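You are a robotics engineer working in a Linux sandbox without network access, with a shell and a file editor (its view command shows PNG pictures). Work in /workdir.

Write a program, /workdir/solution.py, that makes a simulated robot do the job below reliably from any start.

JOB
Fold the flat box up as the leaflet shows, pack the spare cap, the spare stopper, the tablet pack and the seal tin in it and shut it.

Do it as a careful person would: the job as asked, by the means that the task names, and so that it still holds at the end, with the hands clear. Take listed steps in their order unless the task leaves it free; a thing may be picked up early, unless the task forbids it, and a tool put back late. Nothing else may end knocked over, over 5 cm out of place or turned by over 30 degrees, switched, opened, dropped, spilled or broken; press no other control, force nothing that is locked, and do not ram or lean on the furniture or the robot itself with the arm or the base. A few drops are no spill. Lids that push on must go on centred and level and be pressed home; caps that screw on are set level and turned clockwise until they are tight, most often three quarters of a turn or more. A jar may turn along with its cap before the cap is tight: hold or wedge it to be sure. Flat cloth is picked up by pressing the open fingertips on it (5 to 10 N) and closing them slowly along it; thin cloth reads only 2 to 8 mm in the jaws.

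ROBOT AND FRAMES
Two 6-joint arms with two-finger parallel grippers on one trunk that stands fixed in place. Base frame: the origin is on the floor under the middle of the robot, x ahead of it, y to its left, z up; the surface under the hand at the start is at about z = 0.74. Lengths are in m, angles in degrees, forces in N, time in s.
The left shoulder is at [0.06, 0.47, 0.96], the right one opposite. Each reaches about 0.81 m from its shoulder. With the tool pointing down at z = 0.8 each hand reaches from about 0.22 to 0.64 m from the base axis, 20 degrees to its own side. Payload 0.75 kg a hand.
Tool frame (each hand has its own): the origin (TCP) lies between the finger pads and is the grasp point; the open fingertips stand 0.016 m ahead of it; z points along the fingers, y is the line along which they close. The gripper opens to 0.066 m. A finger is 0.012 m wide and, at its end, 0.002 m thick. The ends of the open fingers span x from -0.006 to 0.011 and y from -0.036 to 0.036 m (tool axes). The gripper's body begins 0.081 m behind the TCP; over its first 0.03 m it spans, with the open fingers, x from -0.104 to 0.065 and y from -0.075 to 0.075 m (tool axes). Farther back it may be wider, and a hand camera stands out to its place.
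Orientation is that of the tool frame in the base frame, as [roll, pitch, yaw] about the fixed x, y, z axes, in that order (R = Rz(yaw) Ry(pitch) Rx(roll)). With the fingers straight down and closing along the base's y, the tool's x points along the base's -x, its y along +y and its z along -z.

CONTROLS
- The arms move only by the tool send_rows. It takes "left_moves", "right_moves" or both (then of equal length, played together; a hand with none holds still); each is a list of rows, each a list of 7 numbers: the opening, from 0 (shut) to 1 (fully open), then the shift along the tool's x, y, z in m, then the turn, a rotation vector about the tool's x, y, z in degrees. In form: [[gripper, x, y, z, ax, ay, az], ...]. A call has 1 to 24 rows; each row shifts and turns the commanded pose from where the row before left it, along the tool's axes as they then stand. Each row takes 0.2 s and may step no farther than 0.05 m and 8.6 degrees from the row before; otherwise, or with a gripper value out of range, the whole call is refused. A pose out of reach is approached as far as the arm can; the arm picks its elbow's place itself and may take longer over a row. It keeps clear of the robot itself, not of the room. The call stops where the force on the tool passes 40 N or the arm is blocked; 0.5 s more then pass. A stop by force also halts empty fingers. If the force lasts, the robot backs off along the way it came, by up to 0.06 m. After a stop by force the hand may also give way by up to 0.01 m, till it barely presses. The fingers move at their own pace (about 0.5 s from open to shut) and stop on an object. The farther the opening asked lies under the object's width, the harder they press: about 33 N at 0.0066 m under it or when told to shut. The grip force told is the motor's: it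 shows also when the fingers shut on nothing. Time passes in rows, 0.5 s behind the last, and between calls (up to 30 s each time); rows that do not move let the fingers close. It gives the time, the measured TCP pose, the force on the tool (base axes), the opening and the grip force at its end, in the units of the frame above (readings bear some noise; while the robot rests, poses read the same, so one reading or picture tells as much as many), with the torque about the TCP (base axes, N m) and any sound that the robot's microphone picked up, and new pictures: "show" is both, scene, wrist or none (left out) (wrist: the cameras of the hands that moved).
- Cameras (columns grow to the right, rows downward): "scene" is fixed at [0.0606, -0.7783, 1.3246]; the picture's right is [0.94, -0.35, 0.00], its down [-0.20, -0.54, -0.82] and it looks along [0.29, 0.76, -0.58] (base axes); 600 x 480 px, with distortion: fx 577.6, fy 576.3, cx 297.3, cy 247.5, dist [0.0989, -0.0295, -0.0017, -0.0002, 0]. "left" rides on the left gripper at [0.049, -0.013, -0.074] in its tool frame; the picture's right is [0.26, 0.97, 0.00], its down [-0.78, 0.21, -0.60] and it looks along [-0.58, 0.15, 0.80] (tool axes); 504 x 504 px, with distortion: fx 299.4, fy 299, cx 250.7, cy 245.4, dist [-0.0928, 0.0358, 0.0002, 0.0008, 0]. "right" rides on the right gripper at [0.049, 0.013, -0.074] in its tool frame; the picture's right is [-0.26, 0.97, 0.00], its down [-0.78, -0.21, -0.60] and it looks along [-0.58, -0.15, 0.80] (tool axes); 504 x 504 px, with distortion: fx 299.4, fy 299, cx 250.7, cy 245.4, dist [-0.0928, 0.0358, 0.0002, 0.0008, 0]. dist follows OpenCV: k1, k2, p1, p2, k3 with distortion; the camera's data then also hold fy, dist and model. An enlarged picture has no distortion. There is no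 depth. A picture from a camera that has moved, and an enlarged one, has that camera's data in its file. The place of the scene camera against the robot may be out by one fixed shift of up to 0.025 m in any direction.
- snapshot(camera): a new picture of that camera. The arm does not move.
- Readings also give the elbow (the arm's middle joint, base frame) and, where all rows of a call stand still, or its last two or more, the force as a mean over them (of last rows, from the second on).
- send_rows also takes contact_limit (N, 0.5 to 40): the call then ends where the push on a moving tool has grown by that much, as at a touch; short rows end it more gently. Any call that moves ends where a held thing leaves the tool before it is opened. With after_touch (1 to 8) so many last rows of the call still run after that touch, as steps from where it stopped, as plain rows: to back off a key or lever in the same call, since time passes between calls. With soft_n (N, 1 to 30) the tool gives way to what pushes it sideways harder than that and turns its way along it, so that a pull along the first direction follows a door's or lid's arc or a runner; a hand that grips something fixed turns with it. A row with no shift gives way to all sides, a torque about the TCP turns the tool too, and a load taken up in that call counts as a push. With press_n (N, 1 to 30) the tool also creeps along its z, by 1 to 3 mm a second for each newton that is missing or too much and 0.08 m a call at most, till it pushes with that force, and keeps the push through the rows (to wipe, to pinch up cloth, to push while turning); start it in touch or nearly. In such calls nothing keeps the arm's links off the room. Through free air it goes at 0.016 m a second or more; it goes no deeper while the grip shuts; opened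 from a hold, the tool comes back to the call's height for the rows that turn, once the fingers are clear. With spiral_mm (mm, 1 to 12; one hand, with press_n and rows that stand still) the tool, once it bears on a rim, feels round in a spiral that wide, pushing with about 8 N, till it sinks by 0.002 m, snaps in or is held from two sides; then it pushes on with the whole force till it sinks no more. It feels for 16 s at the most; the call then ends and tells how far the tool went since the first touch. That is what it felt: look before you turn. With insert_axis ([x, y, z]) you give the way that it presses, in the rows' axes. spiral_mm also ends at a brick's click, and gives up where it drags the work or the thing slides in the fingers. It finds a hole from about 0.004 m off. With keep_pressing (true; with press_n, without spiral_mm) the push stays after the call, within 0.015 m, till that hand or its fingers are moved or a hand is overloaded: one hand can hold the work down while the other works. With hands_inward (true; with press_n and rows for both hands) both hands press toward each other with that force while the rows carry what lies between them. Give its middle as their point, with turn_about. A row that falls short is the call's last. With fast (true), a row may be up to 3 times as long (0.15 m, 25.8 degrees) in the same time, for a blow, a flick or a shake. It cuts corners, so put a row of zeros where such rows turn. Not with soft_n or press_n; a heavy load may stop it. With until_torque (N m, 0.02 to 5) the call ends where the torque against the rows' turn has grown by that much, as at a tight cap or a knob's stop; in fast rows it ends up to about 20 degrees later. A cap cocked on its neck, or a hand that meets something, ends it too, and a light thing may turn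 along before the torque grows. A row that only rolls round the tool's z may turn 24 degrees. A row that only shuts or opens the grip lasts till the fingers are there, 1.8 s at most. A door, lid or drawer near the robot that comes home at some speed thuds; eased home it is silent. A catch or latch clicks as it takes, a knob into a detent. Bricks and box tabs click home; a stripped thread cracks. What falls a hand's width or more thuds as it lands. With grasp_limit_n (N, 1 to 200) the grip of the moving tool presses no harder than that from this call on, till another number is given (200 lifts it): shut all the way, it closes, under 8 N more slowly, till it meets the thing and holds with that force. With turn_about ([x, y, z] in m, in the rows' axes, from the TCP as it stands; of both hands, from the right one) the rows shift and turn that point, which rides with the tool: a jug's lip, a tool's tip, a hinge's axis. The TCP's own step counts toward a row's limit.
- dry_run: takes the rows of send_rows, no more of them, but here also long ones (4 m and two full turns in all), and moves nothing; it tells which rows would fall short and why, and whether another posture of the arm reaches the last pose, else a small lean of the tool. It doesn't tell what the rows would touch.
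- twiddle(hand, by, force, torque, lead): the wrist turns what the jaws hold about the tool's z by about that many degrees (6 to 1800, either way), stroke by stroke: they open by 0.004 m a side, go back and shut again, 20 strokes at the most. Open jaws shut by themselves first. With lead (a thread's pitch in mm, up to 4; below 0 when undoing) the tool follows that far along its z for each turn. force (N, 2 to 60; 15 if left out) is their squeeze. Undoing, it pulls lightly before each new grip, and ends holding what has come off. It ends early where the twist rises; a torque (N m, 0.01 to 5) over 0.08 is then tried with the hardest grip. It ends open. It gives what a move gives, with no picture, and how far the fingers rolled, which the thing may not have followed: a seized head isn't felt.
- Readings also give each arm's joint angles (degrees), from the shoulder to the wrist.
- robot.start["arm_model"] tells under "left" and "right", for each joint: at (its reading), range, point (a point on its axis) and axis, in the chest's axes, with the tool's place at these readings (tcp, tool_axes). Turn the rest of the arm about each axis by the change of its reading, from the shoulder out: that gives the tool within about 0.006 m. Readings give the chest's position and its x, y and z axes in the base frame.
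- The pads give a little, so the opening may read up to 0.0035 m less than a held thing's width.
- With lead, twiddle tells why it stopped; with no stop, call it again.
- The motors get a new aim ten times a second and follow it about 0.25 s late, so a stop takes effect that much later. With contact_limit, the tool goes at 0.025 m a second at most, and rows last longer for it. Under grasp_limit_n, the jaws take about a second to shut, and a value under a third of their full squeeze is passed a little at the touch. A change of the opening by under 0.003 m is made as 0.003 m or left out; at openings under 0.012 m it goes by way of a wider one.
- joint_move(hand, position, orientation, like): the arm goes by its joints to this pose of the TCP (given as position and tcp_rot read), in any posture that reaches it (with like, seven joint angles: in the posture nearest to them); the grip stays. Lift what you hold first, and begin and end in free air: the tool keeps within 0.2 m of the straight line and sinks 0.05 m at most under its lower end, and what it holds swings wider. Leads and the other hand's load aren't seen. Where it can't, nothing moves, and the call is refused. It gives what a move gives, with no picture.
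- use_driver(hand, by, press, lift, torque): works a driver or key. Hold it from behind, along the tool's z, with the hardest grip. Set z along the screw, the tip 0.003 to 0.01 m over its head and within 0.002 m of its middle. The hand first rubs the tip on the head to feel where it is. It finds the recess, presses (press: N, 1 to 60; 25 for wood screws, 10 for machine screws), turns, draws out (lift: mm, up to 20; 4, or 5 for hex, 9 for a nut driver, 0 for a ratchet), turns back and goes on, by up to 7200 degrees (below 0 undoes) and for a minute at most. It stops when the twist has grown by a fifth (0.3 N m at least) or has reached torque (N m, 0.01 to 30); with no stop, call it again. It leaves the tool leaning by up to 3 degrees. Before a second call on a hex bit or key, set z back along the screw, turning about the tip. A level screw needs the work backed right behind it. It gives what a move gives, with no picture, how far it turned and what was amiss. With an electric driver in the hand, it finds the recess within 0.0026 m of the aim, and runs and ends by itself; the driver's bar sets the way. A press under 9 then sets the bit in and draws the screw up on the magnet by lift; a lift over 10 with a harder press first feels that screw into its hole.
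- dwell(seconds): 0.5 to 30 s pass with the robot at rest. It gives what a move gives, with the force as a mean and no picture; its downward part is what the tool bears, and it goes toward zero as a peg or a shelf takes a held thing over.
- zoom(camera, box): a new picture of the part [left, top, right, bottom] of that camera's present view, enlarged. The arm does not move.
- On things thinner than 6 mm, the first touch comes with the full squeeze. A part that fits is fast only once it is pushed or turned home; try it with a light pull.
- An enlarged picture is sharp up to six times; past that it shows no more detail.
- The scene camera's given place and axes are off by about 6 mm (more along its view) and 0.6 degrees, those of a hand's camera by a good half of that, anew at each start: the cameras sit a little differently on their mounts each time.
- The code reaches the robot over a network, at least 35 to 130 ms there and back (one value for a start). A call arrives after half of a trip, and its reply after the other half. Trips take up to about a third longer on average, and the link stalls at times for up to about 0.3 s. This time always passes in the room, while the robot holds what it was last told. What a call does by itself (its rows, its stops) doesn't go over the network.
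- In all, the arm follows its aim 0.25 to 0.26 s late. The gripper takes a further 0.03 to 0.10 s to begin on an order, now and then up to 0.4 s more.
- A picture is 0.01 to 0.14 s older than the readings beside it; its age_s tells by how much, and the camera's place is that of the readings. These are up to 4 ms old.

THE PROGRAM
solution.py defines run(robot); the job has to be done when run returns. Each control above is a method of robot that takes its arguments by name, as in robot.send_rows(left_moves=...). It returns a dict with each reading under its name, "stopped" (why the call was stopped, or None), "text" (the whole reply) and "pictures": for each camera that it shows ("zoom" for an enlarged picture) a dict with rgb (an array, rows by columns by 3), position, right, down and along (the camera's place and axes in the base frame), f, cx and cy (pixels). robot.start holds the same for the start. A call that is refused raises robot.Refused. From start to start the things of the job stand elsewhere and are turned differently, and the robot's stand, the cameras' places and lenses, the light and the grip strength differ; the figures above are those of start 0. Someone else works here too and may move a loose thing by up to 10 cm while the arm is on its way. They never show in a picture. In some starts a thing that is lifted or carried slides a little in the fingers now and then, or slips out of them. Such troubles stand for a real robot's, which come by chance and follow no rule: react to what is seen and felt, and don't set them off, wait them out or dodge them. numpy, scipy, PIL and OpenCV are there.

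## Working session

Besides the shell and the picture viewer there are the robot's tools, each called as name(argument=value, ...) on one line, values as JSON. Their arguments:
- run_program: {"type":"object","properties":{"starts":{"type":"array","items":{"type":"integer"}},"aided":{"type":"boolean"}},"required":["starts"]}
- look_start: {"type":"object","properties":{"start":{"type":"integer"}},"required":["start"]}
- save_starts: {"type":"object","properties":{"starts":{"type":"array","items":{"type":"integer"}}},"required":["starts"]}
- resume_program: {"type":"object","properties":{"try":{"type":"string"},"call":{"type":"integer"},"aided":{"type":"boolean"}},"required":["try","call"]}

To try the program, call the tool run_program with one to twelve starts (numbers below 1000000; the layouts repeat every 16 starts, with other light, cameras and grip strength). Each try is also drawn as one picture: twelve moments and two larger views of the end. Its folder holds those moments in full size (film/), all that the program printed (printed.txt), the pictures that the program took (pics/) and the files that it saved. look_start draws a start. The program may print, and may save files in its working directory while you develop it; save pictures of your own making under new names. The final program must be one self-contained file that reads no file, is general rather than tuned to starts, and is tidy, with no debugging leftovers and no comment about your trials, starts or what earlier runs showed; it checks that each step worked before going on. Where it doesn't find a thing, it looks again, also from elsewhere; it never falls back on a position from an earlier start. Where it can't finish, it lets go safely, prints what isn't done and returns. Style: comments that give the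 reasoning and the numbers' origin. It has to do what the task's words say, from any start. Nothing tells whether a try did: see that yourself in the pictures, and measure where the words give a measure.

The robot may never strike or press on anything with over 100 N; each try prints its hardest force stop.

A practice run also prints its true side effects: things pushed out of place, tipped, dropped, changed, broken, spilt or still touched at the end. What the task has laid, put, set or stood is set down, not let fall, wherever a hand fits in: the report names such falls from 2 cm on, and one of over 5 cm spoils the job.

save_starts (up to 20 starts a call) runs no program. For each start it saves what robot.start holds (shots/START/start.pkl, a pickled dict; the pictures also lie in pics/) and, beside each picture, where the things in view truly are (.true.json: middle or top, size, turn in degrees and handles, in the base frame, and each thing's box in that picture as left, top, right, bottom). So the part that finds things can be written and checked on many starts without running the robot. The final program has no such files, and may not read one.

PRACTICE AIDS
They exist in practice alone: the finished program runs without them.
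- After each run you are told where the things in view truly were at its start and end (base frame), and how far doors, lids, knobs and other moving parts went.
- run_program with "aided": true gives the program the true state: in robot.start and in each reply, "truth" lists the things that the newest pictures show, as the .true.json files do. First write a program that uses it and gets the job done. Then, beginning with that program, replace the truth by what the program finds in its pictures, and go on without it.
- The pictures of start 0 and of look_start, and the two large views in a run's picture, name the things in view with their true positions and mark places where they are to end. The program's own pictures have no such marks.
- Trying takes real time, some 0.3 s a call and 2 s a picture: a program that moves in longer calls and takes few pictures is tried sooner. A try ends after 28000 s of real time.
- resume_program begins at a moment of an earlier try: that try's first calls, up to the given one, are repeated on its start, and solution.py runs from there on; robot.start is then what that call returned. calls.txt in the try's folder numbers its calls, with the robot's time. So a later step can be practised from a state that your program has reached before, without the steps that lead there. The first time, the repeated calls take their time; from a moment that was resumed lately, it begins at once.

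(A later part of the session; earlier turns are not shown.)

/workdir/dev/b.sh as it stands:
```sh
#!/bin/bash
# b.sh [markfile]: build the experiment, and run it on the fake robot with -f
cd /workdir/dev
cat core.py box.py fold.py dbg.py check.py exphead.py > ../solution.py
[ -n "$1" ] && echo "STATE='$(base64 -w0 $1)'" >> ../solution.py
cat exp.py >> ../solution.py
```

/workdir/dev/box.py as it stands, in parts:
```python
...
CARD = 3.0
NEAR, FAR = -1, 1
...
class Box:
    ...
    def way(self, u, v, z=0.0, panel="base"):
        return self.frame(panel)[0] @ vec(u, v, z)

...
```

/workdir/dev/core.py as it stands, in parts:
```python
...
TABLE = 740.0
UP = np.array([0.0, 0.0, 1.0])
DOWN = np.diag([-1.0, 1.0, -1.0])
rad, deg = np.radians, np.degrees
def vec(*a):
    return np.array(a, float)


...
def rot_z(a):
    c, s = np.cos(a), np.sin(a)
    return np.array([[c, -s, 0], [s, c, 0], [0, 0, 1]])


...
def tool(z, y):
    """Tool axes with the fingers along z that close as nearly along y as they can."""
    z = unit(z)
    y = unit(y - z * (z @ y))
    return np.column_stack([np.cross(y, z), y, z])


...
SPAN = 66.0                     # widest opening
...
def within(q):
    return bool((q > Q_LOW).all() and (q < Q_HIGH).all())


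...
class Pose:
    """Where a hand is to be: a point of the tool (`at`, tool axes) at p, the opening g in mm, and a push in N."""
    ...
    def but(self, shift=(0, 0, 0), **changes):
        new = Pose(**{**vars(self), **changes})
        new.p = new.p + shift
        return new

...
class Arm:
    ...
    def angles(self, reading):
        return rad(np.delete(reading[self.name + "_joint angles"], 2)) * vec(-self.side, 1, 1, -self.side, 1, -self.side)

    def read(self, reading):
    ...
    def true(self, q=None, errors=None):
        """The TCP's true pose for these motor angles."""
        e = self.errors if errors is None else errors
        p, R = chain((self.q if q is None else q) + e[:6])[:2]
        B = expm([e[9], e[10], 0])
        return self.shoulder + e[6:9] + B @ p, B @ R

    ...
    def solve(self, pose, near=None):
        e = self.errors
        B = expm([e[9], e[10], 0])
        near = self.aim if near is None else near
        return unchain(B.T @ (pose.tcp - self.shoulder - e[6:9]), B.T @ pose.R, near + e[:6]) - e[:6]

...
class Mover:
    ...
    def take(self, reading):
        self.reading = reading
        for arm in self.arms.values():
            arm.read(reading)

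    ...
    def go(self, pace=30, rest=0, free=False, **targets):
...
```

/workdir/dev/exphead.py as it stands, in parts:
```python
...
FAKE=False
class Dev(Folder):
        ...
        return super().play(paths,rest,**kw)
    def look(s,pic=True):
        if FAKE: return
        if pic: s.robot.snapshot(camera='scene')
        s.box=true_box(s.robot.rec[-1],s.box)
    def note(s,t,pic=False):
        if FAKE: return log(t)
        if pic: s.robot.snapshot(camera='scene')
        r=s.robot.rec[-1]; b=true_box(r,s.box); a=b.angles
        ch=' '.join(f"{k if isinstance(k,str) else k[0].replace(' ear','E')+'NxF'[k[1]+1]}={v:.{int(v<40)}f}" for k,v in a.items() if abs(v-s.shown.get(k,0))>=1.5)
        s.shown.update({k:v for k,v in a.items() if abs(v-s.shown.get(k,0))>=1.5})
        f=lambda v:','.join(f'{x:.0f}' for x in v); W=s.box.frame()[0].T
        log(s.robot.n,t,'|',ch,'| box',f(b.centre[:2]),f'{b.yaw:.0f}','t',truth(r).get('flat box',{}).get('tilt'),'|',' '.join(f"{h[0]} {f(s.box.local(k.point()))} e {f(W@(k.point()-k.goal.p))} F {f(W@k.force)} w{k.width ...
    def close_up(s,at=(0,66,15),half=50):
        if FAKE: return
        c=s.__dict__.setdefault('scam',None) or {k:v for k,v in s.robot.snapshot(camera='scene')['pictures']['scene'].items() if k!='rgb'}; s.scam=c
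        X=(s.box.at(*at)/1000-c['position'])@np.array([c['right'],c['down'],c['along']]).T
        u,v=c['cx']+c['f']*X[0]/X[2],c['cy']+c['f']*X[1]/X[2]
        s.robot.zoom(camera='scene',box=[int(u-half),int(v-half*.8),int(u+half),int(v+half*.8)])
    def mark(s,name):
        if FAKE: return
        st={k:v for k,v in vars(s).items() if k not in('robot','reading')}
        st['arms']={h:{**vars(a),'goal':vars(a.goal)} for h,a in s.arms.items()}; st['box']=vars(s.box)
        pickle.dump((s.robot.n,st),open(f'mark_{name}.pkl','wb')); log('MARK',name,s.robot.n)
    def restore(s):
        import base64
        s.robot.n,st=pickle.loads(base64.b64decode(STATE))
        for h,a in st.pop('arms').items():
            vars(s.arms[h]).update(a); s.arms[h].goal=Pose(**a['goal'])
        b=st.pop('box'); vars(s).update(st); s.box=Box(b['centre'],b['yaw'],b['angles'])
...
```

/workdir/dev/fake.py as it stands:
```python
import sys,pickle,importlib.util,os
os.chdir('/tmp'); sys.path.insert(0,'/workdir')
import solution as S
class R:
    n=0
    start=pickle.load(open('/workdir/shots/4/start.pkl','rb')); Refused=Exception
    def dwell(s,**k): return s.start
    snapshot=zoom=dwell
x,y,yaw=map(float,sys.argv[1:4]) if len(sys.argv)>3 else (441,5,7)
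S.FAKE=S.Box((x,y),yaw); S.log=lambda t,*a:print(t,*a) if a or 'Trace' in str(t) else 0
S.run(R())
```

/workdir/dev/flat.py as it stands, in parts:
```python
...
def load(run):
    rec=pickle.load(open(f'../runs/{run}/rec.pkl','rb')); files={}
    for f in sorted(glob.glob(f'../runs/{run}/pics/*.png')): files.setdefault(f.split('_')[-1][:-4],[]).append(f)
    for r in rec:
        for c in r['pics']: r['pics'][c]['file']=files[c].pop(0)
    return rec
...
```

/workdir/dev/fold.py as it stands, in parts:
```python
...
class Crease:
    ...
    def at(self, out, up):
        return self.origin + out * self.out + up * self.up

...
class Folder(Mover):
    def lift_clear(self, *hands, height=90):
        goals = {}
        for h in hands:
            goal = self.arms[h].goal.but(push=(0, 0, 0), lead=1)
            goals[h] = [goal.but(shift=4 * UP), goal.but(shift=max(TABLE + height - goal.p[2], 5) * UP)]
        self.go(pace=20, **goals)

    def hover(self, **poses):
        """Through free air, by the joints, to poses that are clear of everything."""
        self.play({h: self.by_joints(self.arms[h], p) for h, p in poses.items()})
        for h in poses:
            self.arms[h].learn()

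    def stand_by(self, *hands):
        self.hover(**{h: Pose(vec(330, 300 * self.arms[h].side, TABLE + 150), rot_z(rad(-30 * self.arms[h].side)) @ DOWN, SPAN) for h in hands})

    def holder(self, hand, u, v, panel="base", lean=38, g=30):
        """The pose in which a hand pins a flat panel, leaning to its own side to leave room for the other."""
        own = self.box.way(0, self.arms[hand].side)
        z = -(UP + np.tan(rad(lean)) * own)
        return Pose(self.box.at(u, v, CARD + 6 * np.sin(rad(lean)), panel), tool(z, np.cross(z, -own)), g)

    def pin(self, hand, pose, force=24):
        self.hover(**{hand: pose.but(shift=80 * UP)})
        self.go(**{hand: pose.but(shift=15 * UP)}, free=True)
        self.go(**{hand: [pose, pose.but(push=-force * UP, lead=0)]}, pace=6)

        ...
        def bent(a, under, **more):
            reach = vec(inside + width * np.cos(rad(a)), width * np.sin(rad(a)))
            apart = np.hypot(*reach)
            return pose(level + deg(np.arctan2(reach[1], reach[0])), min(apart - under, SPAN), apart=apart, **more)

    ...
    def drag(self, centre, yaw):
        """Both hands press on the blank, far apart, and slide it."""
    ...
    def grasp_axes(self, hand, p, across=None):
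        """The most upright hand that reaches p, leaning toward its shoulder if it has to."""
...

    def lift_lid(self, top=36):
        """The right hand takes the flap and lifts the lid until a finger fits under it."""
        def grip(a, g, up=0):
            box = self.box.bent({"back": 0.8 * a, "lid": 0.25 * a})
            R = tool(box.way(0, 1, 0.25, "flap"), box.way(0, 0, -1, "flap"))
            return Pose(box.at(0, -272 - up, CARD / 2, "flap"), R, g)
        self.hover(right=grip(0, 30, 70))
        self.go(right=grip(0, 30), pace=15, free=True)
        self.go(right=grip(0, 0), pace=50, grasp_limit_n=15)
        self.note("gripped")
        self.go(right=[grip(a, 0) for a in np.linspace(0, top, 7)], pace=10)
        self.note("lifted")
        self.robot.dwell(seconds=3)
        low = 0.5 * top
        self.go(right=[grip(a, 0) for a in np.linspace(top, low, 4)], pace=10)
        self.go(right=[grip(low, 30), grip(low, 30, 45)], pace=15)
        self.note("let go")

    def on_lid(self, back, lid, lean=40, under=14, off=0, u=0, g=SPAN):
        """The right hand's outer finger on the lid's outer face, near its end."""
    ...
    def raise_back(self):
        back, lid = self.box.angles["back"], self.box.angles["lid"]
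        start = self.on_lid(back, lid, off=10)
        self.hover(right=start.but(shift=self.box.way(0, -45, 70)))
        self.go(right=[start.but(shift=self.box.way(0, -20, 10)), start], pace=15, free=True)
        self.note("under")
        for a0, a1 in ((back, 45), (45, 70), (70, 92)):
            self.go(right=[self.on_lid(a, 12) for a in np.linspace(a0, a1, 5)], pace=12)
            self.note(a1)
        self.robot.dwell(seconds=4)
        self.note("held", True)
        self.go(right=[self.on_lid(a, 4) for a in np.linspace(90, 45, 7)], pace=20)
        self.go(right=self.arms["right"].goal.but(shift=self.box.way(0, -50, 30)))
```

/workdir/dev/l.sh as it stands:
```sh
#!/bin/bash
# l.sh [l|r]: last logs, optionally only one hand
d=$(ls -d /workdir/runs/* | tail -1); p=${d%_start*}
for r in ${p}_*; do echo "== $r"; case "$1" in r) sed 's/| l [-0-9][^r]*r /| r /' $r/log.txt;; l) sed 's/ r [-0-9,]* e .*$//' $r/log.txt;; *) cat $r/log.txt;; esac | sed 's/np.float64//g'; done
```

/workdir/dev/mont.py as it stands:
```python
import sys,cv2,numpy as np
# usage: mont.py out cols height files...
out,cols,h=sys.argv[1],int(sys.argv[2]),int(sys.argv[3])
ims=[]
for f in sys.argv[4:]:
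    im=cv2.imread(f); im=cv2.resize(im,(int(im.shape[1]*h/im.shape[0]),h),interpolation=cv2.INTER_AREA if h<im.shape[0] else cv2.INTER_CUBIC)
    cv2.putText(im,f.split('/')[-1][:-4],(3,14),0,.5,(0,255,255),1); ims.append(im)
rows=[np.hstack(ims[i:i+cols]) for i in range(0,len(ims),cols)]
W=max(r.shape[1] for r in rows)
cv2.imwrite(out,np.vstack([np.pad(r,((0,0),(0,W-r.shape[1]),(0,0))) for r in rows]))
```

```bash
cd /workdir/dev
python - <<'E'
s=open('fold.py').read()
s=s.replace("""            R = tool(box.way(0, 1, 0.25, "flap"), box.way(0, 0, -1, "flap"))
            return Pose(box.at(0, -272 - up, CARD / 2, "flap"), R, g)""","""            R = tool(box.way(0, 1, -0.05, "flap"), box.way(0, 0, -1, "flap"))
            return Pose(box.at(0, -278 - up, CARD / 2 + 3, "flap"), R, g)""")
s=s.replace("def lift_lid(self, top=36)","def lift_lid(self, top=42)").replace("low = 0.5 * top","low = 0.4 * top")
s=s.replace("start = self.on_lid(back, lid, off=10)","start = self.on_lid(back, lid, off=8, under=10)")
s+='''
    def pack(self, hand, source, width, across, spot, closing):
        arm = self.arms[hand]
        target = self.box.at(*spot, CARD + source[2] - TABLE + 1)
        R1 = self.grasp_axes(hand, target, closing)
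        turns = [R1 if across is None else rot_z(np.arctan2(np.cross(R1[:, 1], s * across)[2], R1[:, 1] @ across * s)) @ R1 for s in (1, -1)]
        if across is None:
            turns = [rot_z(rad(a)) @ R1 for a in range(-180, 180, 15)]
        ok = [R for R in turns if all(within(arm.solve(Pose(source + up * UP, R, 0))) for up in (0, 190))]
        R0 = min(ok, key=lambda R: np.abs(arm.solve(Pose(source, R, 0)) - arm.solve(Pose(target, R1, 0)))[3:].sum())
        pose = Pose(source, R0, SPAN)
        self.hover(**{hand: pose.but(shift=90 * UP)})
        self.go(**{hand: pose.but(shift=40 * UP)}, free=True)
        self.go(**{hand: pose}, pace=12)
        self.go(**{hand: pose.but(g=0)}, pace=50, grasp_limit_n=10)
        self.note("gripped")
        high = 190 if hand == "right" else 80
        there = Pose(target, R1, 0)
        self.go(**{hand: pose.but(shift=high * UP, g=0)}, pace=25)
        self.hover(**{hand: there.but(shift=high * UP)})
        self.go(**{hand: there.but(shift=55 * UP)}, pace=25, free=True)
        self.go(**{hand: there}, pace=10)
        self.note("set")
        self.go(**{hand: there.but(g=width + 8)}, pace=50)
        self.go(**{hand: there.but(g=width + 8, shift=high * UP)}, pace=25)

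    def hold_side(self):
        z = -self.box.way(0, 0.8, 1)
        R = tool(z, self.box.way(1, 0))
        pose = Pose(self.box.at(-91.5, 20, 30), R, 26)
        self.hover(left=pose.but(shift=80 * UP))
        self.go(left=pose, pace=12, free=True)
        self.go(left=pose.but(g=0), pace=50, grasp_limit_n=25)
        self.go(left=pose.but(g=0, push=-8 * UP, lead=0), pace=5)
        self.note("holding")

    def shut(self):
        back, lid = self.box.angles["back"], self.box.angles["lid"]
        on = lambda *a, **k: self.on_lid(*a, u=-20, **k)
        start = on(back, lid, off=15)
        self.hover(right=start.but(shift=self.box.way(0, -50, 60)))
        self.go(right=start, pace=15, free=True)
        self.go(right=[on(a, 10) for a in np.linspace(back, 90, 7)], pace=15)
        self.note("up")
        self.go(right=[on(91, a) for a in np.linspace(10, 50, 6)], pace=12)
        self.note("50", True)
        held = self.arms["left"].goal
        self.go(left=held.but(g=26, push=(0, 0, 0)), pace=50)
        self.go(left=held.but(g=26, push=(0, 0, 0), shift=self.box.way(0, 70, 60), lead=1), pace=20)
        self.note("left off")
        for a in (60, 70, 74, 78, 82, 86, 90):
            self.go(right=on(90, a, lean=np.interp(a, (50, 80), (40, 25))), pace=6)
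            self.note(a)
            if a in (74, 82, 90):
                self.close_up((0, 40, 40), 70)
        self.mark("down")
        for f in (6, 12):
            self.go(right=self.arms["right"].goal.but(push=-f * UP, lead=0), pace=6)
            self.note(f)
        self.lift_clear("right", height=150)
'''
open('fold.py','w').write(s)
E
cat > exp.py <<'E'
ITEMS={'spare cap':(390,353,129),'spare stopper':(481,420,143),'tablet pack':(329,-440,-94),'seal tin':(435,-375,0)}
def main(robot):
    m=Dev(robot)
    if not FAKE: m.restore()
    else: m.box=m.box.bent({**{(k,s):88 for k in('side','front ear','back ear') for s in(NEAR,FAR)},'front':90,'top':90,'inner':90,('wing',NEAR):95,('wing',FAR):95,'flap':99}); m.stand_by('left','right')
    m.look(); m.note('start')
    m.hover(left=m.holder('left',0,-8,lean=20).but(shift=80*UP),right=m.holder('right',0,-185,lean=20).but(shift=80*UP))
    m.drag((385,15),0); m.look(False); m.note('dragged')
    m.pin('left',m.holder('left',0,-5,lean=28),14)
    m.lift_lid(); m.look(False)
    if FAKE: m.box=m.box.bent({'back':15})
    m.raise_back()
    m.lift_clear('left')
    if FAKE: m.box=m.box.bent({'back':44})
    m.stand_by('left'); m.look(False); m.note('end',True); m.mark('back')
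    for n,h,w,spot,cl in(('seal tin','right',50,(38,-26),(1,0)),('tablet pack','right',42,(-36,-26),(0,1)),('spare cap','left',50,(-36,28),(1,0)),('spare stopper','left',39,(38,30),(1,0))):
        x,y,a=ITEMS[n]
        m.pack(h,vec(x,y,TABLE+7),w,rot_z(rad(a))[:,1] if 'pack' in n else None,spot,m.box.way(*cl))
        if 'pack' in n: m.hover(right=Pose(vec(380,-330,TABLE+200),DOWN,66))
    m.note('packed',True); m.mark('packed')
    m.hold_side(); m.shut(); m.stand_by('left','right'); m.note('end',True)
E
./b.sh; python fake.py 374 85 1; ./b.sh ../runs/041_start4/mark_flap.pkl; python - <<'E'
import json,glob
for f in glob.glob('/workdir/shots/4/pics/*scene*.true.json'):
    d=json.load(open(f)); 
    for t in (d if isinstance(d,list) else d.get('things',d)):
        if 'wall' not in t['name'] and 'ear' not in t['name']: print(t)
E
```

```text
   CLEAR drag 468 l front:0(finger) l top:0(finger) l inner:0(finger) l ('front ear', -1):2(finger) l ('front ear', 1):8(finger)
Traceback (most recent call last):
  File "/workdir/solution.py", line 796, in run
    try: main(robot)
         ~~~~^^^^^^^
  File "/workdir/solution.py", line 871, in main
    m.pack(h,vec(x,y,TABLE+7),w,rot_z(rad(a))[:,1] if 'pack' in n else None,spot,m.box.way(*cl))
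    ~~~~~~^^^^^^^^^^^^^^^^^^^^^^^^^^^^^^^^^^^^^^^^^^^^^^^^^^^^^^^^^^^^^^^^^^^^^^^^^^^^^^^^^^^^^^
  File "/workdir/solution.py", line 667, in pack
    self.hover(**{hand: there.but(shift=high * UP)})
    ~~~~~~~~~~^^^^^^^^^^^^^^^^^^^^^^^^^^^^^^^^^^^^^^
  File "/workdir/solution.py", line 358, in hover
    self.play({h: self.by_joints(self.arms[h], p) for h, p in poses.items()})
                  ~~~~~~~~~~~~~~^^^^^^^^^^^^^^^^^
  File "/workdir/solution.py", line 225, in by_joints
    raise Trouble(f"the {arm.name} arm does not reach {pose.p.round()}")
solution.Trouble: the right arm does not reach [423. -11. 941.]

{'name': 'flat box', 'centre': [0.441, 0.005, 0.741], 'size': [0.183, 0.148, 0.003], 'yaw': -173.0, 'tilt': 0, 'foot_top_z': [0.74, 0.743], 'box': [171, 225, 314, 316]}
{'name': 'spare cap', 'centre': [0.39, 0.353, 0.752], 'size': [0.05, 0.05, 0.024], 'yaw': 129.0, 'tilt': 0, 'foot_top_z': [0.74, 0.764], 'box': [137, 158, 164, 181]}
{'name': 'flat box inside', 'top': [0.442, 0.003, 0.743], 'size': [0.156, 0.111], 'yaw': -173.0}
{'name': 'spare stopper', 'centre': [0.501, 0.221, 0.753], 'size': [0.039, 0.039, 0.026], 'yaw': 144.0, 'tilt': 0, 'foot_top_z': [0.74, 0.766], 'box': [216, 177, 237, 198]}
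{'name': 'tablet pack', 'centre': [0.339, -0.312, 0.75], 'size': [0.075, 0.042, 0.02], 'yaw': -94.0, 'tilt': 0, 'foot_top_z': [0.74, 0.76], 'box': [238, 406, 293, 480]}
{'name': 'seal tin', 'centre': [0.435, -0.375, 0.749], 'size': [0.05, 0.05, 0.019], 'yaw': -31.0, 'tilt': 0, 'foot_top_z': [0.74, 0.759], 'box': [341, 430, 384, 476]}
{'name': 'flat box right side', 'centre': [0.329, -0.009, 0.741], 'moves': 'turns', 'axis': [-0.13, 0.99, 0.0], 'pivot': [0.351, -0.006, 0.741], 'now': 0.0, 'shut_open': [90.0, 0.0], 'box': [148, 263, 212, 327]}
{'name': 'flat box right lid wing', 'centre': [0.363, -0.195, 0.741], 'handles': [[0.353, -0.206, 0.741]], 'moves': 'turns', 'axis': [-0.13, 0.99, 0.0], 'pivot': [0.379, -0.191, 0.741], 'now': 0.0, 'shut_open': [90.0, 0.0], 'box': [223, 335, 279, 401]}
{'name': 'flat box left side', 'centre': [0.554, 0.019, 0.741], 'moves': 'turns', 'axis': [0.13, -0.99, 0.0], 'pivot': [0.532, 0.017, 0.741], 'now': 0.0, 'shut_open': [90.0, 0.0], 'box': [266, 219, 333, 270]}
```

```bash
cd /workdir/dev; python - <<'E'
s=open('fold.py').read()
s=s.replace("""        self.hover(**{hand: there.but(shift=high * UP)})
        self.go(**{hand: there.but(shift=55 * UP)}, pace=25, free=True)
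""","""        way = [self.box.way(0, -130, high), self.box.way(0, -60, 150), 60 * UP] if hand == "right" else [70 * UP]
        self.hover(**{hand: there.but(shift=way[0])})
        self.go(**{hand: [there.but(shift=w) for w in way]}, pace=25, free=True)
""")
s=s.replace("self.go(**{hand: there.but(g=width + 8, shift=high * UP)}, pace=25)","self.go(**{hand: [there.but(g=width + 8, shift=w) for w in way[::-1]]}, pace=25)")
open('fold.py','w').write(s)
E
./b.sh; python fake.py 374 85 1; ./b.sh ../runs/041_start4/mark_flap.pkl
```

```text
   CLEAR drag 468 l front:0(finger) l top:0(finger) l inner:0(finger) l ('front ear', -1):2(finger) l ('front ear', 1):8(finger)
   CLEAR pack 672 r ('side', 1):12(finger)
   CLEAR hold_side 680 l front:9(finger) l top:5(finger) l inner:5(finger) l ('front ear', -1):11(finger)
   CLEAR hold_side 681 l front:9(finger) l top:5(finger) l inner:5(finger) l ('side', -1):6(finger) l ('front ear', -1):12(finger)
   CLEAR hold_side 682 l front:9(finger) l top:5(finger) l inner:5(finger) l ('side', -1):6(finger) l ('front ear', -1):12(finger)
   CLEAR shut 689 l front:9(finger) l top:5(finger) l inner:5(finger) l ('side', -1):6(finger) l ('front ear', -1):12(finger)
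   CLEAR shut 690 l front:9(finger) l top:5(finger) l inner:5(finger) l ('side', -1):6(finger) l ('front ear', -1):12(finger)
   CLEAR shut 691 l front:9(finger) l top:5(finger) l inner:5(finger) l ('side', -1):6(finger) l ('front ear', -1):12(finger)
   CLEAR shut 693 l front:9(finger) l top:5(finger) l inner:5(finger) l ('side', -1):6(finger) l ('front ear', -1):12(finger)
   CLEAR shut 696 l front:9(finger) l top:5(finger) l inner:5(finger) l ('side', -1):9(finger) l ('front ear', -1):11(finger)
   CLEAR shut 700 hands:18(finger-finger)
   CLEAR shut 700 hands:13(finger-finger)
   CLEAR shut 700 hands:8(finger-finger)
   CLEAR shut 700 hands:4(finger-finger)
   CLEAR shut 700 hands:4(finger-finger)
   CLEAR shut 700 hands:6(finger-finger)
   CLEAR shut 706 hands:8(finger-finger)
   CLEAR shut 706 hands:8(finger-finger)
   CLEAR lift_clear 354 hands:6(finger-finger)
```

```bash
cd /workdir/dev; sed -i 's/shift=self.box.way(0, 70, 60), lead=1/shift=self.box.way(0, 150, 70), lead=1/; s/self.box.at(-91.5, 20, 30), R, 26/self.box.at(-91.5, 10, 30), R, 26/' fold.py; python - <<'E'
s=open('fold.py').read()
s=s.replace("self.go(left=held.but(g=26, push=(0, 0, 0), shift=self.box.way(0, 150, 70), lead=1), pace=20)","self.go(left=[held.but(g=26, push=(0, 0, 0), shift=self.box.way(0, v, z), lead=1) for v, z in ((25, 35), (160, 50))], pace=20)")
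open('fold.py','w').write(s)
E
./b.sh; python fake.py 374 85 1; ./b.sh ../runs/041_start4/mark_flap.pkl
```

```text
   CLEAR drag 468 l front:0(finger) l top:0(finger) l inner:0(finger) l ('front ear', -1):2(finger) l ('front ear', 1):8(finger)
   CLEAR pack 672 r ('side', 1):12(finger)
   CLEAR hold_side 680 l top:10(finger) l inner:11(finger)
   CLEAR hold_side 681 l top:10(finger) l inner:11(finger) l ('side', -1):6(finger)
   CLEAR hold_side 682 l top:10(finger) l inner:11(finger) l ('side', -1):6(finger)
   CLEAR shut 689 l top:10(finger) l inner:11(finger) l ('side', -1):6(finger)
   CLEAR shut 690 l top:10(finger) l inner:11(finger) l ('side', -1):6(finger)
   CLEAR shut 691 l top:10(finger) l inner:11(finger) l ('side', -1):6(finger)
   CLEAR shut 693 l top:10(finger) l inner:11(finger) l ('side', -1):6(finger) hands:16(d405-cam)
   CLEAR shut 696 hands:16(d405-cam) l top:10(finger) l inner:11(finger) l ('side', -1):9(finger)
   CLEAR shut 697 hands:13(d405-cam)
```

resume_program(try="041_start4", call=243, aided=true)

```text
start 4: the program ran to its end; ended at 605 s after 14 calls; force stops 0; side effects: sp box is still touched; sp box flap is still touched; picture: runs/043_start4/film.png
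truly, at the start (base frame, m): flat box middle [0.441, 0.005, 0.741], turned -173.0 degrees; spare cap middle [0.39, 0.353, 0.752], turned 129.0 degrees; flat box inside top [0.442, 0.003, 0.743], turned -173.0 degrees; spare stopper middle [0.501, 0.221, 0.753], turned 144.0 degrees; tablet pack middle [0.339, -0.312, 0.75], turned -94.0 degrees; seal tin middle [0.435, -0.375, 0.749], turned -31.0 degrees; flat box wall top middle [0.426, 0.125, 0.741], turned to -0.0 degrees (shut 90.0, open 0.0); flat box inner wall middle [0.423, 0.149, 0.741], turned to 0.0 degrees (shut 90.0, open 0.0); flat box front wall middle [0.429, 0.1, 0.741], turned to -0.0 degrees (shut 90.0, open 0.0); flat box right front ear middle [0.317, 0.088, 0.741], turned to -0.0 degrees (shut 90.0, open 0.0); flat box right back ear middle [0.341, -0.103, 0.741], turned to 0.0 degrees (shut 90.0, open 0.0); flat box left front ear middle [0.541, 0.116, 0.741], turned to -0.0 degrees (shut 90.0, open 0.0); flat box right side middle [0.329, -0.009, 0.741], turned to 0.0 degrees (shut 90.0, open 0.0); flat box right lid wing middle [0.363, -0.195, 0.741], turned to 0.0 degrees (shut 90.0, open 0.0); flat box back wall middle [0.453, -0.09, 0.741], turned to -0.0 degrees (shut 90.0, open 0.0); flat box left side middle [0.554, 0.019, 0.741], turned to 0.0 degrees (shut 90.0, open 0.0)
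truly, at the end (base frame, m): flat box middle [0.388, 0.025, 0.741], turned 179.0 degrees; spare cap middle [0.39, 0.353, 0.752], turned 129.0 degrees; flat box inside top [0.388, 0.024, 0.743], turned 179.0 degrees; spare stopper middle [0.481, 0.42, 0.753], turned 143.0 degrees; seal tin middle [0.435, -0.375, 0.749], turned -31.0 degrees; flat box lid flap middle [0.384, -0.227, 0.759], turned to 99.3 degrees (shut 90.0, open 0.0); flat box inner wall middle [0.388, 0.093, 0.764], turned to 95.7 degrees (shut 90.0, open 0.0); flat box front wall middle [0.389, 0.1, 0.763], turned to 89.3 degrees (shut 90.0, open 0.0); flat box lid middle [0.385, -0.161, 0.741], turned to -0.0 degrees (shut 90.0, open 0.0); flat box wall top middle [0.389, 0.097, 0.785], turned to 83.2 degrees (shut 90.0, open 0.0); flat box right side middle [0.296, 0.027, 0.763], turned to 88.8 degrees (shut 90.0, open 0.0); flat box left side middle [0.48, 0.024, 0.763], turned to 88.8 degrees (shut 90.0, open 0.0); flat box back wall middle [0.386, -0.07, 0.741], turned to 0.0 degrees (shut 90.0, open 0.0); flat box right back ear middle [0.319, -0.046, 0.763], turned to 87.2 degrees (shut 90.0, open 0.0); flat box left back ear middle [0.454, -0.049, 0.763], turned to 82.0 degrees (shut 90.0, open 0.0); flat box right lid wing middle [0.299, -0.162, 0.758], turned to 94.4 degrees (shut 90.0, open 0.0)
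truly, parts that move: flat box wall top turns from 90 (shut) to 0 (open) degrees: -0 at the start, -0 to 83.2 on the way, 83.2 at the end; flat box inner wall turns from 90 (shut) to 0 (open) degrees: 0 at the start, 0 to 95.7 on the way, 95.7 at the end; flat box front wall turns from 90 (shut) to 0 (open) degrees: -0 at the start, -0 to 89.3 on the way, 89.3 at the end; flat box right front ear turns from 90 (shut) to 0 (open) degrees: -0 at the start, -0 to -0 on the way, -0 at the end; flat box right back ear turns from 90 (shut) to 0 (open) degrees: 0 at the start, 0 to 87.3 on the way, 87.2 at the end; flat box left front ear turns from 90 (shut) to 0 (open) degrees: -0 at the start, -0 to -0 on the way, -0 at the end; flat box right side turns from 90 (shut) to 0 (open) degrees: 0 at the start, 0 to 88.8 on the way, 88.8 at the end; flat box right lid wing turns from 90 (shut) to 0 (open) degrees: 0 at the start, 0 to 94.4 on the way, 94.4 at the end
```

```bash
cd /workdir/dev; ./l.sh
```

```text
== /workdir/runs/043_start4
244 start |  | box 375,85 1 t 0 | l -38,218,150 e 3,2,0 F 7,-5,-2 w64 r -51,-384,151 e 1,0,1 F 7,4,-2 w66
248 dragged |  | box 388,26 -1 t 0 | l 1,-3,3 e 1,5,-2 F -5,10,7 w29 r -2,-182,3 e -2,3,-2 F 5,7,7 w29
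250 dragged |  | box 388,25 -1 t 0 | l -3,-17,89 e -1,1,-1 F 1,-1,-6 w29 r -0,-194,90 e -1,1,-0 F -0,0,-6 w29
257 gripped |  | box 388,25 -1 t 0 | l -1,-4,3 e -1,1,-3 F 0,1,10 w29 r 1,-248,23 e 1,-0,-1 F 1,2,4 w13
Traceback (most recent call last):
  File "solution.py", line 797, in run
    try: main(robot)
         ~~~~^^^^^^^
  File "solution.py", line 865, in main
    m.lift_lid(); m.look(False)
    ~~~~~~~~~~^^
  File "solution.py", line 618, in lift_lid
    self.go(right=[grip(a, 0) for a in np.linspace(0, top, 7)], pace=10)
    ~~~~~~~^^^^^^^^^^^^^^^^^^^^^^^^^^^^^^^^^^^^^^^^^^^^^^^^^^^^^^^^^^^^^
  File "solution.py", line 263, in go
    paths = {h: self.straight(self.arms[h], t if isinstance(t, list) else [t], pace) for h, t in targets.items()}
                ~~~~~~~~~~~~~^^^^^^^^^^^^^^^^^^^^^^^^^^^^^^^^^^^^^^^^^^^^^^^^^^^^^^^
  File "solution.py", line 216, in straight
    raise Trouble(f"the {arm.name} arm does not reach {step.p.round()} {deg(q).round()}")
<run_path>.Trouble: the right arm does not reach [ 385. -163.  873.] [  57.   61.   41.  -36.  125. -133.]
```

```bash
cd /workdir/dev; python - <<'E'
s=open('fold.py').read()
s=s.replace("box.way(0, 1, -0.05, \"flap\")","box.way(0.45, 1, -0.03, \"flap\")").replace("def lift_lid(self, top=42)","def lift_lid(self, top=40)")
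s=s.replace("box.at(0, -278 - up,","box.at(-0.45 * up, -276 - up,")
s=s.replace('self.go(right=grip(0, 0), pace=50, grasp_limit_n=15)','self.grip("right", 0, 15)')
s=s.replace('self.go(**{hand: pose.but(g=0)}, pace=50, grasp_limit_n=10)','self.grip(hand, 0, 10)')
s=s.replace('self.go(**{hand: there.but(g=width + 8)}, pace=50)','self.grip(hand, width + 8)')
s=s.replace('self.go(left=pose.but(g=0), pace=50, grasp_limit_n=25)','self.grip("left", 0, 25)')
open('fold.py','w').write(s)
s=open('core.py').read()
s+='''
    def grip(self, hand, g, limit=None):
        """Only the fingers move; a row without a step lasts till they are there."""
        arm = self.arms[hand]
        arm.goal = arm.goal.but(g=g)
        options = {"grasp_limit_n": limit} if limit else {}
        self.take(self.robot.send_rows(**{hand + "_moves": [[g / SPAN, 0, 0, 0, 0, 0, 0]] * 2}, **options))
        return arm.width
'''
open('core.py','w').write(s)
s=open('exphead.py').read()
s=s.replace("    def look(s,pic=True):","    def grip(s,h,g,limit=None):\n        if FAKE: s.arms[h].goal=s.arms[h].goal.but(g=g); return g\n        return super().grip(h,g,limit)\n    def look(s,pic=True):")
open('exphead.py','w').write(s)
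E
./b.sh; python fake.py 374 85 1 | grep -v CLEAR; ./b.sh ../runs/041_start4/mark_flap.pkl
```

```text
(no output)
```

resume_program(try="041_start4", call=243, aided=true)

```text
start 4: the program ran to its end; ended at 783 s after 100 calls; force stops 0; side effects: none; picture: runs/044_start4/film.png
truly, at the start (base frame, m): flat box middle [0.441, 0.005, 0.741], turned -173.0 degrees; spare cap middle [0.39, 0.353, 0.752], turned 129.0 degrees; flat box inside top [0.442, 0.003, 0.743], turned -173.0 degrees; spare stopper middle [0.501, 0.221, 0.753], turned 144.0 degrees; tablet pack middle [0.339, -0.312, 0.75], turned -94.0 degrees; seal tin middle [0.435, -0.375, 0.749], turned -31.0 degrees; flat box wall top middle [0.426, 0.125, 0.741], turned to -0.0 degrees (shut 90.0, open 0.0); flat box inner wall middle [0.423, 0.149, 0.741], turned to 0.0 degrees (shut 90.0, open 0.0); flat box front wall middle [0.429, 0.1, 0.741], turned to -0.0 degrees (shut 90.0, open 0.0); flat box right front ear middle [0.317, 0.088, 0.741], turned to -0.0 degrees (shut 90.0, open 0.0); flat box right back ear middle [0.341, -0.103, 0.741], turned to 0.0 degrees (shut 90.0, open 0.0); flat box left front ear middle [0.541, 0.116, 0.741], turned to -0.0 degrees (shut 90.0, open 0.0); flat box right side middle [0.329, -0.009, 0.741], turned to 0.0 degrees (shut 90.0, open 0.0); flat box right lid wing middle [0.363, -0.195, 0.741], turned to 0.0 degrees (shut 90.0, open 0.0); flat box back wall middle [0.453, -0.09, 0.741], turned to -0.0 degrees (shut 90.0, open 0.0); flat box left side middle [0.554, 0.019, 0.741], turned to 0.0 degrees (shut 90.0, open 0.0)
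truly, at the end (base frame, m): flat box middle [0.414, 0.027, 0.741], turned -174.0 degrees; spare cap middle [0.374, 0.05, 0.755], turned 107.0 degrees; spare stopper middle [0.448, 0.061, 0.756], turned 106.0 degrees; tablet pack middle [0.381, -0.36, 0.75], turned -94.0 degrees; flat box lid flap middle [0.429, -0.111, 0.907], turned to 74.8 degrees (shut 90.0, open 0.0); flat box right lid wing middle [0.341, -0.098, 0.84], turned to 94.3 degrees (shut 90.0, open 0.0); flat box lid middle [0.428, -0.103, 0.832], turned to 35.3 degrees (shut 90.0, open 0.0); flat box wall top middle [0.406, 0.098, 0.785], turned to 83.2 degrees (shut 90.0, open 0.0); flat box right front ear middle [0.341, 0.091, 0.763], turned to 89.5 degrees (shut 90.0, open 0.0); flat box front wall middle [0.405, 0.101, 0.763], turned to 89.3 degrees (shut 90.0, open 0.0); flat box inner wall middle [0.406, 0.094, 0.764], turned to 95.8 degrees (shut 90.0, open 0.0); flat box right back ear middle [0.354, -0.051, 0.763], turned to 87.5 degrees (shut 90.0, open 0.0); flat box left lid wing middle [0.51, -0.08, 0.84], turned to 100.5 degrees (shut 90.0, open 0.0); flat box back wall middle [0.424, -0.064, 0.754], turned to 35.9 degrees (shut 90.0, open 0.0); flat box right side middle [0.322, 0.017, 0.763], turned to 88.9 degrees (shut 90.0, open 0.0); flat box left back ear middle [0.489, -0.038, 0.763], turned to 83.5 degrees (shut 90.0, open 0.0)
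truly, parts that move: flat box wall top turns from 90 (shut) to 0 (open) degrees: -0 at the start, -0 to 83.2 on the way, 83.2 at the end; flat box inner wall turns from 90 (shut) to 0 (open) degrees: 0 at the start, 0 to 95.8 on the way, 95.8 at the end; flat box front wall turns from 90 (shut) to 0 (open) degrees: -0 at the start, -0 to 89.4 on the way, 89.3 at the end; flat box right front ear turns from 90 (shut) to 0 (open) degrees: -0 at the start, -0 to 89.5 on the way, 89.5 at the end; flat box right back ear turns from 90 (shut) to 0 (open) degrees: 0 at the start, 0 to 90 on the way, 87.5 at the end; flat box left front ear turns from 90 (shut) to 0 (open) degrees: -0 at the start, -0 to -0 on the way, -0 at the end; flat box right side turns from 90 (shut) to 0 (open) degrees: 0 at the start, 0 to 88.9 on the way, 88.9 at the end; flat box right lid wing turns from 90 (shut) to 0 (open) degrees: 0 at the start, 0 to 95.5 on the way, 94.3 at the end
```

```bash
cd /workdir/dev; ./l.sh
```

```text
== /workdir/runs/044_start4
244 start |  | box 375,85 1 t 0 | l -38,218,150 e 3,2,0 F 7,-5,-2 w64 r -51,-384,151 e 1,0,1 F 7,4,-2 w66
248 dragged |  | box 388,26 -1 t 0 | l 1,-2,4 e 1,6,-2 F -6,10,8 w29 r -2,-181,3 e -2,4,-2 F 4,7,7 w29
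250 dragged |  | box 387,25 -1 t 0 | l -2,-17,89 e -0,1,-1 F 2,-2,-6 w29 r 0,-194,90 e -1,1,0 F -1,0,-6 w29
258 gripped | flap=102 | box 387,26 -1 t 0 | l -2,-4,3 e -2,1,-2 F -1,1,12 w29 r 3,-248,20 e 3,0,-1 F -2,-5,5 w2
259 lifted | back=29.3 lid=12.7 flap=99 | box 387,25 -1 t 0 | l -2,-4,4 e -2,1,-2 F -1,0,11 w29 r -0,-196,127 e -0,-2,-0 F -2,-9,-0 w2
262 let go | back=9.5 lid=-0.5 | box 387,25 -1 t 0 | l -2,-4,4 e -2,1,-2 F 0,-0,11 w29 r -22,-216,109 e -1,0,-0 F 1,-0,-6 w30
265 under |  | box 387,25 -1 t 0 | l -2,-4,3 e -2,1,-2 F -0,-1,11 w29 r 0,-246,13 e 0,2,0 F -5,-3,4 w66
266 45 | back=44 lid=11.6 backEF=85 | box 387,25 -1 t 0 | l -2,-4,3 e -2,1,-2 F 0,-0,12 w29 r 1,-176,134 e 1,-3,-1 F 0,-0,-8 w66
267 70 | back=68 backEF=88 | box 387,25 -1 t 0 | l -2,-4,3 e -2,1,-2 F 0,1,12 w29 r 1,-111,163 e 1,-4,-1 F -4,-6,1 w66
268 92 | back=91 backEN=90 backEF=90 | box 387,25 -1 t 0 | l -2,-4,3 e -2,1,-2 F 0,0,12 w29 r -0,-48,166 e -0,-4,1 F -6,-9,0 w66
270 held | backEN=87 | box 387,25 -1 t 0 | l -2,-4,3 e -2,1,-2 F 0,0,12 w29 r -0,-48,166 e -0,-4,1 F -6,-9,0 w66
275 end | back=44 lid=0.6 backEF=85 | box 387,25 -1 t 0 | l -61,275,151 e 1,1,1 F 7,-5,-2 w64 r -1,-238,156 e -1,-1,1 F 5,4,-3 w66
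MARK back 275
279 gripped |  | box 387,25 -1 t 0 | l -61,277,151 e 0,3,1 F 5,-3,-2 w64 r 54,-400,5 e -1,-0,-2 F -1,0,3 w48
283 set |  | box 387,25 -1 t 0 | l -62,277,151 e -0,3,1 F 4,-1,-2 w64 r 41,-26,13 e 3,0,2 F 1,3,2 w48
289 gripped |  | box 387,25 -1 t 0 | l -62,277,152 e -1,3,2 F 2,-1,-1 w64 r -50,-466,4 e -0,-0,-3 F -2,-1,2 w0
293 set |  | box 387,25 -1 t 0 | l -62,277,152 e -1,3,2 F 2,-1,-1 w64 r -37,-26,11 e -1,-0,0 F -3,-5,3 w0
300 gripped |  | box 387,25 -1 t 0 | l -3,328,5 e -0,-0,-2 F 0,0,5 w50 r 0,-355,201 e 1,0,1 F 7,2,-0 w64
304 set |  | box 387,25 -1 t 0 | l -35,26,11 e 1,-2,-0 F -0,-1,3 w50 r 0,-355,201 e 1,-0,1 F 3,2,-0 w64
310 gripped |  | box 387,25 -1 t 0 | l 85,396,4 e -2,-0,-3 F -3,1,2 w38 r 0,-355,202 e 1,-0,2 F 2,2,-1 w64
314 set |  | box 387,25 -1 t 0 | l 39,29,12 e 1,-1,1 F 1,-1,4 w38 r -0,-355,202 e 1,-0,2 F 3,1,-1 w64
317 packed |  | box 387,25 -1 t 0 | l 38,30,79 e 0,0,-2 F 0,-0,-4 w47 r -0,-355,202 e 1,-0,2 F 1,1,-1 w64
MARK packed 317
321 holding |  | box 387,25 -1 t 0 | l -91,8,29 e 0,-2,-1 F -1,-0,3 w2 r 0,-355,202 e 1,-0,2 F 1,-1,-1 w64
324 up | back=91 lid=7.7 backEN=90 | box 387,26 -1 t 0 | l -91,8,29 e 0,-2,-1 F -1,-1,2 w2 r -20,-56,167 e -0,-2,0 F -5,-8,-0 w64
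326 50 | lid=44 backEN=87 backEF=90 | box 391,30 0 t 0 | l -88,10,28 e 4,0,-2 F -0,2,4 w2 r -14,19,133 e 6,-3,9 F -7,-14,10 w64
328 left off | lid=41 flap=78 | box 389,47 -2 t 0 | l -88,167,82 e 3,-3,2 F 5,-4,-6 w26 r -19,24,129 e 1,2,5 F -4,-6,2 w66
329 60 | lid=50 | box 389,47 -2 t 0 | l -89,168,82 e 3,-2,2 F 6,-3,-6 w26 r -19,33,113 e 1,0,5 F -8,-11,1 w66
330 70 | lid=62 | box 389,47 -2 t 0 | l -89,168,82 e 3,-2,2 F 6,-4,-6 w26 r -19,42,94 e 1,1,6 F -8,-12,1 w66
331 74 | lid=66 | box 389,47 -2 t 0 | l -89,168,82 e 3,-2,2 F 5,-4,-5 w26 r -19,46,86 e 1,1,6 F -7,-13,0 w66
333 78 | lid=71 backEF=85 | box 389,47 -2 t 0 | l -89,168,82 e 2,-2,2 F 4,-2,-4 w26 r -20,48,78 e 0,1,6 F -8,-13,2 w66
334 82 | lid=76 | box 389,47 -2 t 0 | l -89,168,82 e 2,-2,2 F 3,-3,-5 w26 r -19,51,70 e 1,2,6 F -8,-14,3 w66
336 86 | flap=76 | box 390,49 -3 t 0 | l -89,168,82 e 2,-2,2 F 3,-3,-6 w26 r -18,53,69 e 2,3,15 F -8,-13,9 w66
337 90 |  | box 392,53 -3 t 0 | l -89,168,82 e 2,-2,2 F 3,-3,-4 w26 r -16,57,69 e 4,8,23 F 1,-1,16 w66
MARK down 338
339 6 | flap=74 | box 392,53 -3 t 0 | l -89,168,82 e 2,-2,2 F 3,-2,-5 w26 r -16,57,69 e 4,7,23 F 3,4,16 w65
340 12 | lid=87 flap=25.0 | box 389,46 -2 t 0 | l -89,168,83 e 2,-2,3 F 3,-2,-4 w26 r -19,51,51 e 1,1,5 F 0,-2,8 w65
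343 end | back=35.9 lid=35.3 flap=75 | box 414,27 6 t 0 | l -58,274,152 e 4,-0,2 F -0,1,-5 w66 r -48,-323,151 e 3,3,1 F 7,5,-0 w66
```

```bash
cd /workdir/dev; ls ../runs/044_start4/pics; python mont.py /tmp/m.png 3 400 $(ls ../runs/044_start4/pics/*.png | tail -6)
```

```text
299_scene.json
299_scene.png
300_scene.json
300_scene.png
328_scene.json
328_scene.png
333_scene.json
333_scene.png
377_scene.json
377_scene.png
386_scene.json
386_scene.png
392_zoom.json
392_zoom.png
395_zoom.json
395_zoom.png
398_zoom.json
398_zoom.png
403_scene.json
403_scene.png
```

View /tmp/m.png

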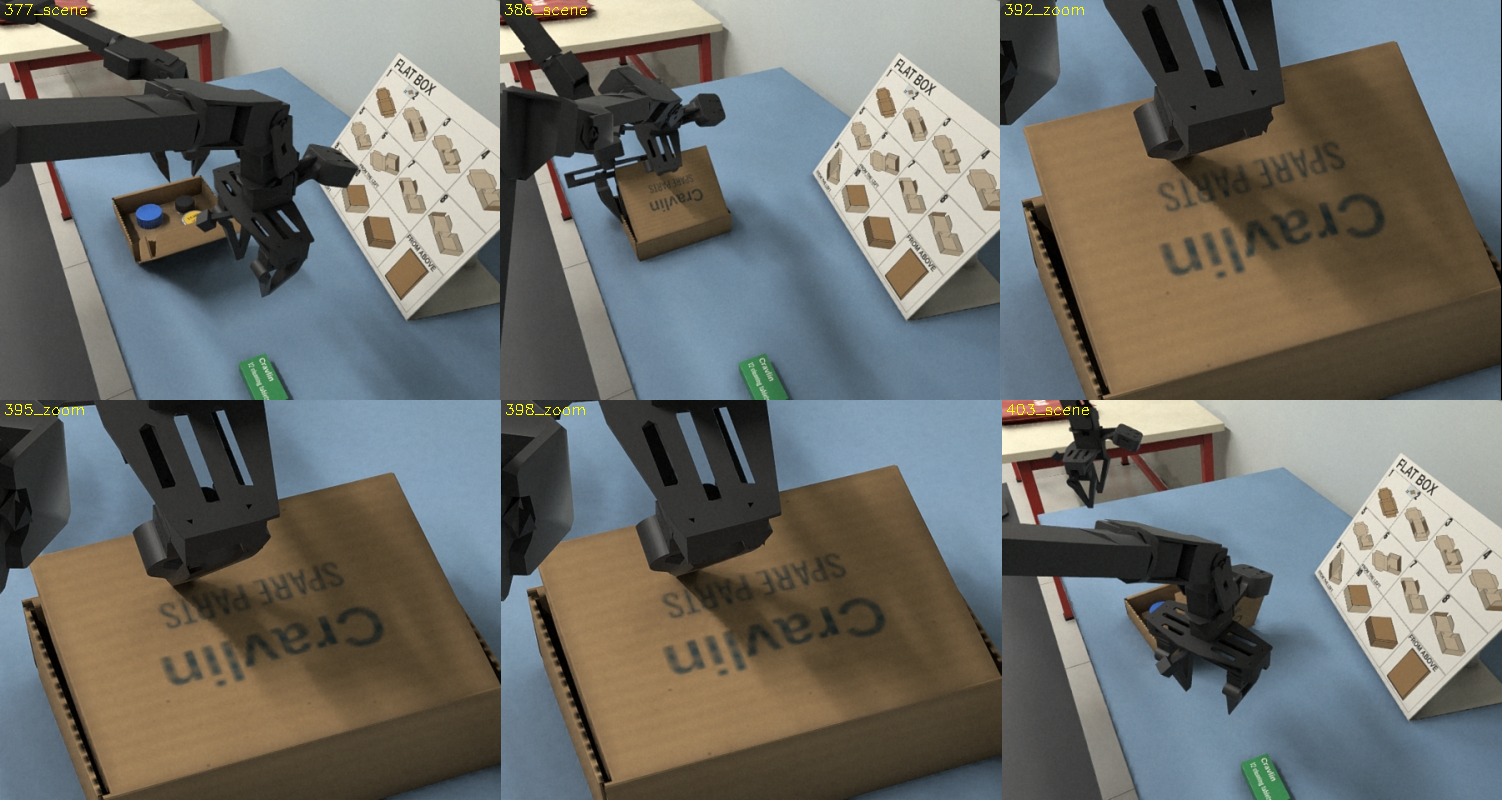

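```bash
cd /workdir/dev
python - <<'E'
s=open('fold.py').read()
i=s.index("    def hold_side(self):")
s=s[:i]+'''    def hold_front(self):
        R = tool(-self.box.way(-1, 0, 1), self.box.way(0, 1))
        pose = Pose(self.box.at(-47, 70.8, 30), R, 30)
        self.hover(left=pose.but(shift=80 * UP))
        self.go(left=pose, pace=12, free=True)
        self.grip("left", 0, 25)
        self.go(left=pose.but(g=0, push=-8 * UP, lead=0), pace=5)
        self.note("holding")

    def shut(self):
        back, lid = self.box.angles["back"], self.box.angles["lid"]
        def on(back, lid, **k):
            self.box = self.box.bent({"back": back, "lid": lid})
            return self.on_lid(back, lid, u=10, **k)
        start = on(back, lid, off=15)
        self.hover(right=start.but(shift=self.box.way(0, -50, 60)))
        self.go(right=start, pace=15, free=True)
        self.go(right=[on(a, 10) for a in np.linspace(back, 90, 7)], pace=15)
        self.note("up")
        self.go(right=[on(91, a, g=20) for a in np.linspace(10, 30, 3)], pace=12)
        self.note("30")
        self.go(right=[on(91, a, g=0) for a in np.linspace(30, 45, 3)], pace=12)
        self.note("45", True)
        held = self.arms["left"].goal.but(push=(0, 0, 0), lead=1)
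        self.go(left=held, pace=50)
        self.grip("left", 18)
        self.go(left=[held.but(g=18, shift=self.box.way(*w)) for w in ((-10, 2, 25), (-10, 60, 28), (-10, 130, 60))], pace=15)
        self.note("left off")
        self.mark("ajar")
        for a in (60, 70, 74, 78, 82, 86, 90):
            self.go(right=on(90, a, lean=np.interp(a, (50, 80), (40, 25)), g=0), pace=6)
            self.note(a)
        self.close_up((0, 40, 40), 70)
        self.mark("down")
        for f in (6, 12, 20):
            self.go(right=self.arms["right"].goal.but(push=-f * UP, lead=0), pace=6)
            self.note(f)
        self.go(right=self.arms["right"].goal.but(push=(0, 0, 0), shift=15 * UP), pace=6)
        self.note("eased")
        self.lift_clear("right", height=200)
'''
open('fold.py','w').write(s)
E
cat > exp.py <<'E'
def main(robot):
    m=Dev(robot)
    if not FAKE: m.restore()
    else: m.box=m.box.bent({**{(k,s):88 for k in('side','front ear','back ear') for s in(NEAR,FAR)},'front':90,'top':90,'inner':90,('wing',NEAR):95,('wing',FAR):95,'flap':99,'back':44}); m.stand_by('left','right')
    m.look(); m.note('start')
    m.hold_front(); m.shut(); m.stand_by('left','right'); m.note('end',True)
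E
./b.sh; python fake.py 387 25 -1; ./b.sh ../runs/044_start4/mark_packed.pkl
```

```text
   CLEAR hold_front 687 l ('side', -1):1(finger)
   CLEAR hold_front 689 l front:0(finger) l top:2(finger) l inner:4(finger) l ('side', -1):1(finger) l ('front ear', -1):6(finger)
   CLEAR shut 698 l front:0(finger) l top:2(finger) l inner:4(finger) l ('side', -1):1(finger) l ('front ear', -1):6(finger)
   CLEAR shut 699 l front:0(finger) l top:2(finger) l inner:4(finger) l ('side', -1):1(finger) l ('front ear', -1):6(finger)
   CLEAR shut 700 l front:0(finger) l top:2(finger) l inner:4(finger) l ('side', -1):1(finger) l ('front ear', -1):6(finger)
   CLEAR shut 702 l front:0(finger) l top:2(finger) l inner:4(finger) l ('side', -1):1(finger) l ('front ear', -1):6(finger)
   CLEAR shut 704 l front:0(finger) l top:2(finger) l inner:4(finger) l ('side', -1):1(finger) l ('front ear', -1):6(finger) l ('wing', -1):7(finger)
   CLEAR shut 707 l front:0(finger) l top:2(finger) l inner:4(finger) l ('side', -1):1(finger) l ('front ear', -1):6(finger) l ('wing', -1):7(finger)
   CLEAR shut 709 l flap:6(finger) l ('wing', -1):0(finger)
```

```bash
cd /workdir/dev; sed -i 's/np.linspace(30, 45, 3)/np.linspace(30, 38, 3)/; s/((-10, 2, 25), (-10, 60, 28), (-10, 130, 60))/((0, 2, 21), (0, 60, 26), (0, 130, 60))/; s/self.box.at(-47, 70.8, 30)/self.box.at(-43, 70.8, 33)/' fold.py; ./b.sh; python fake.py 387 25 -1 | tail -3; ./b.sh ../runs/044_start4/mark_packed.pkl
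```

```text
   CLEAR shut 704 l front:3(finger) l top:1(finger) l inner:4(finger) l lid:12(rail) l ('side', -1):5(finger) l ('front ear', -1):8(finger) l ('wing', -1):8(rail)
   CLEAR shut 707 l front:3(finger) l top:1(finger) l inner:4(finger) l lid:12(rail) l ('side', -1):5(finger) l ('front ear', -1):8(finger) l ('wing', -1):8(rail)
   CLEAR shut 709 l lid:9(rail) l ('wing', -1):5(finger)
```

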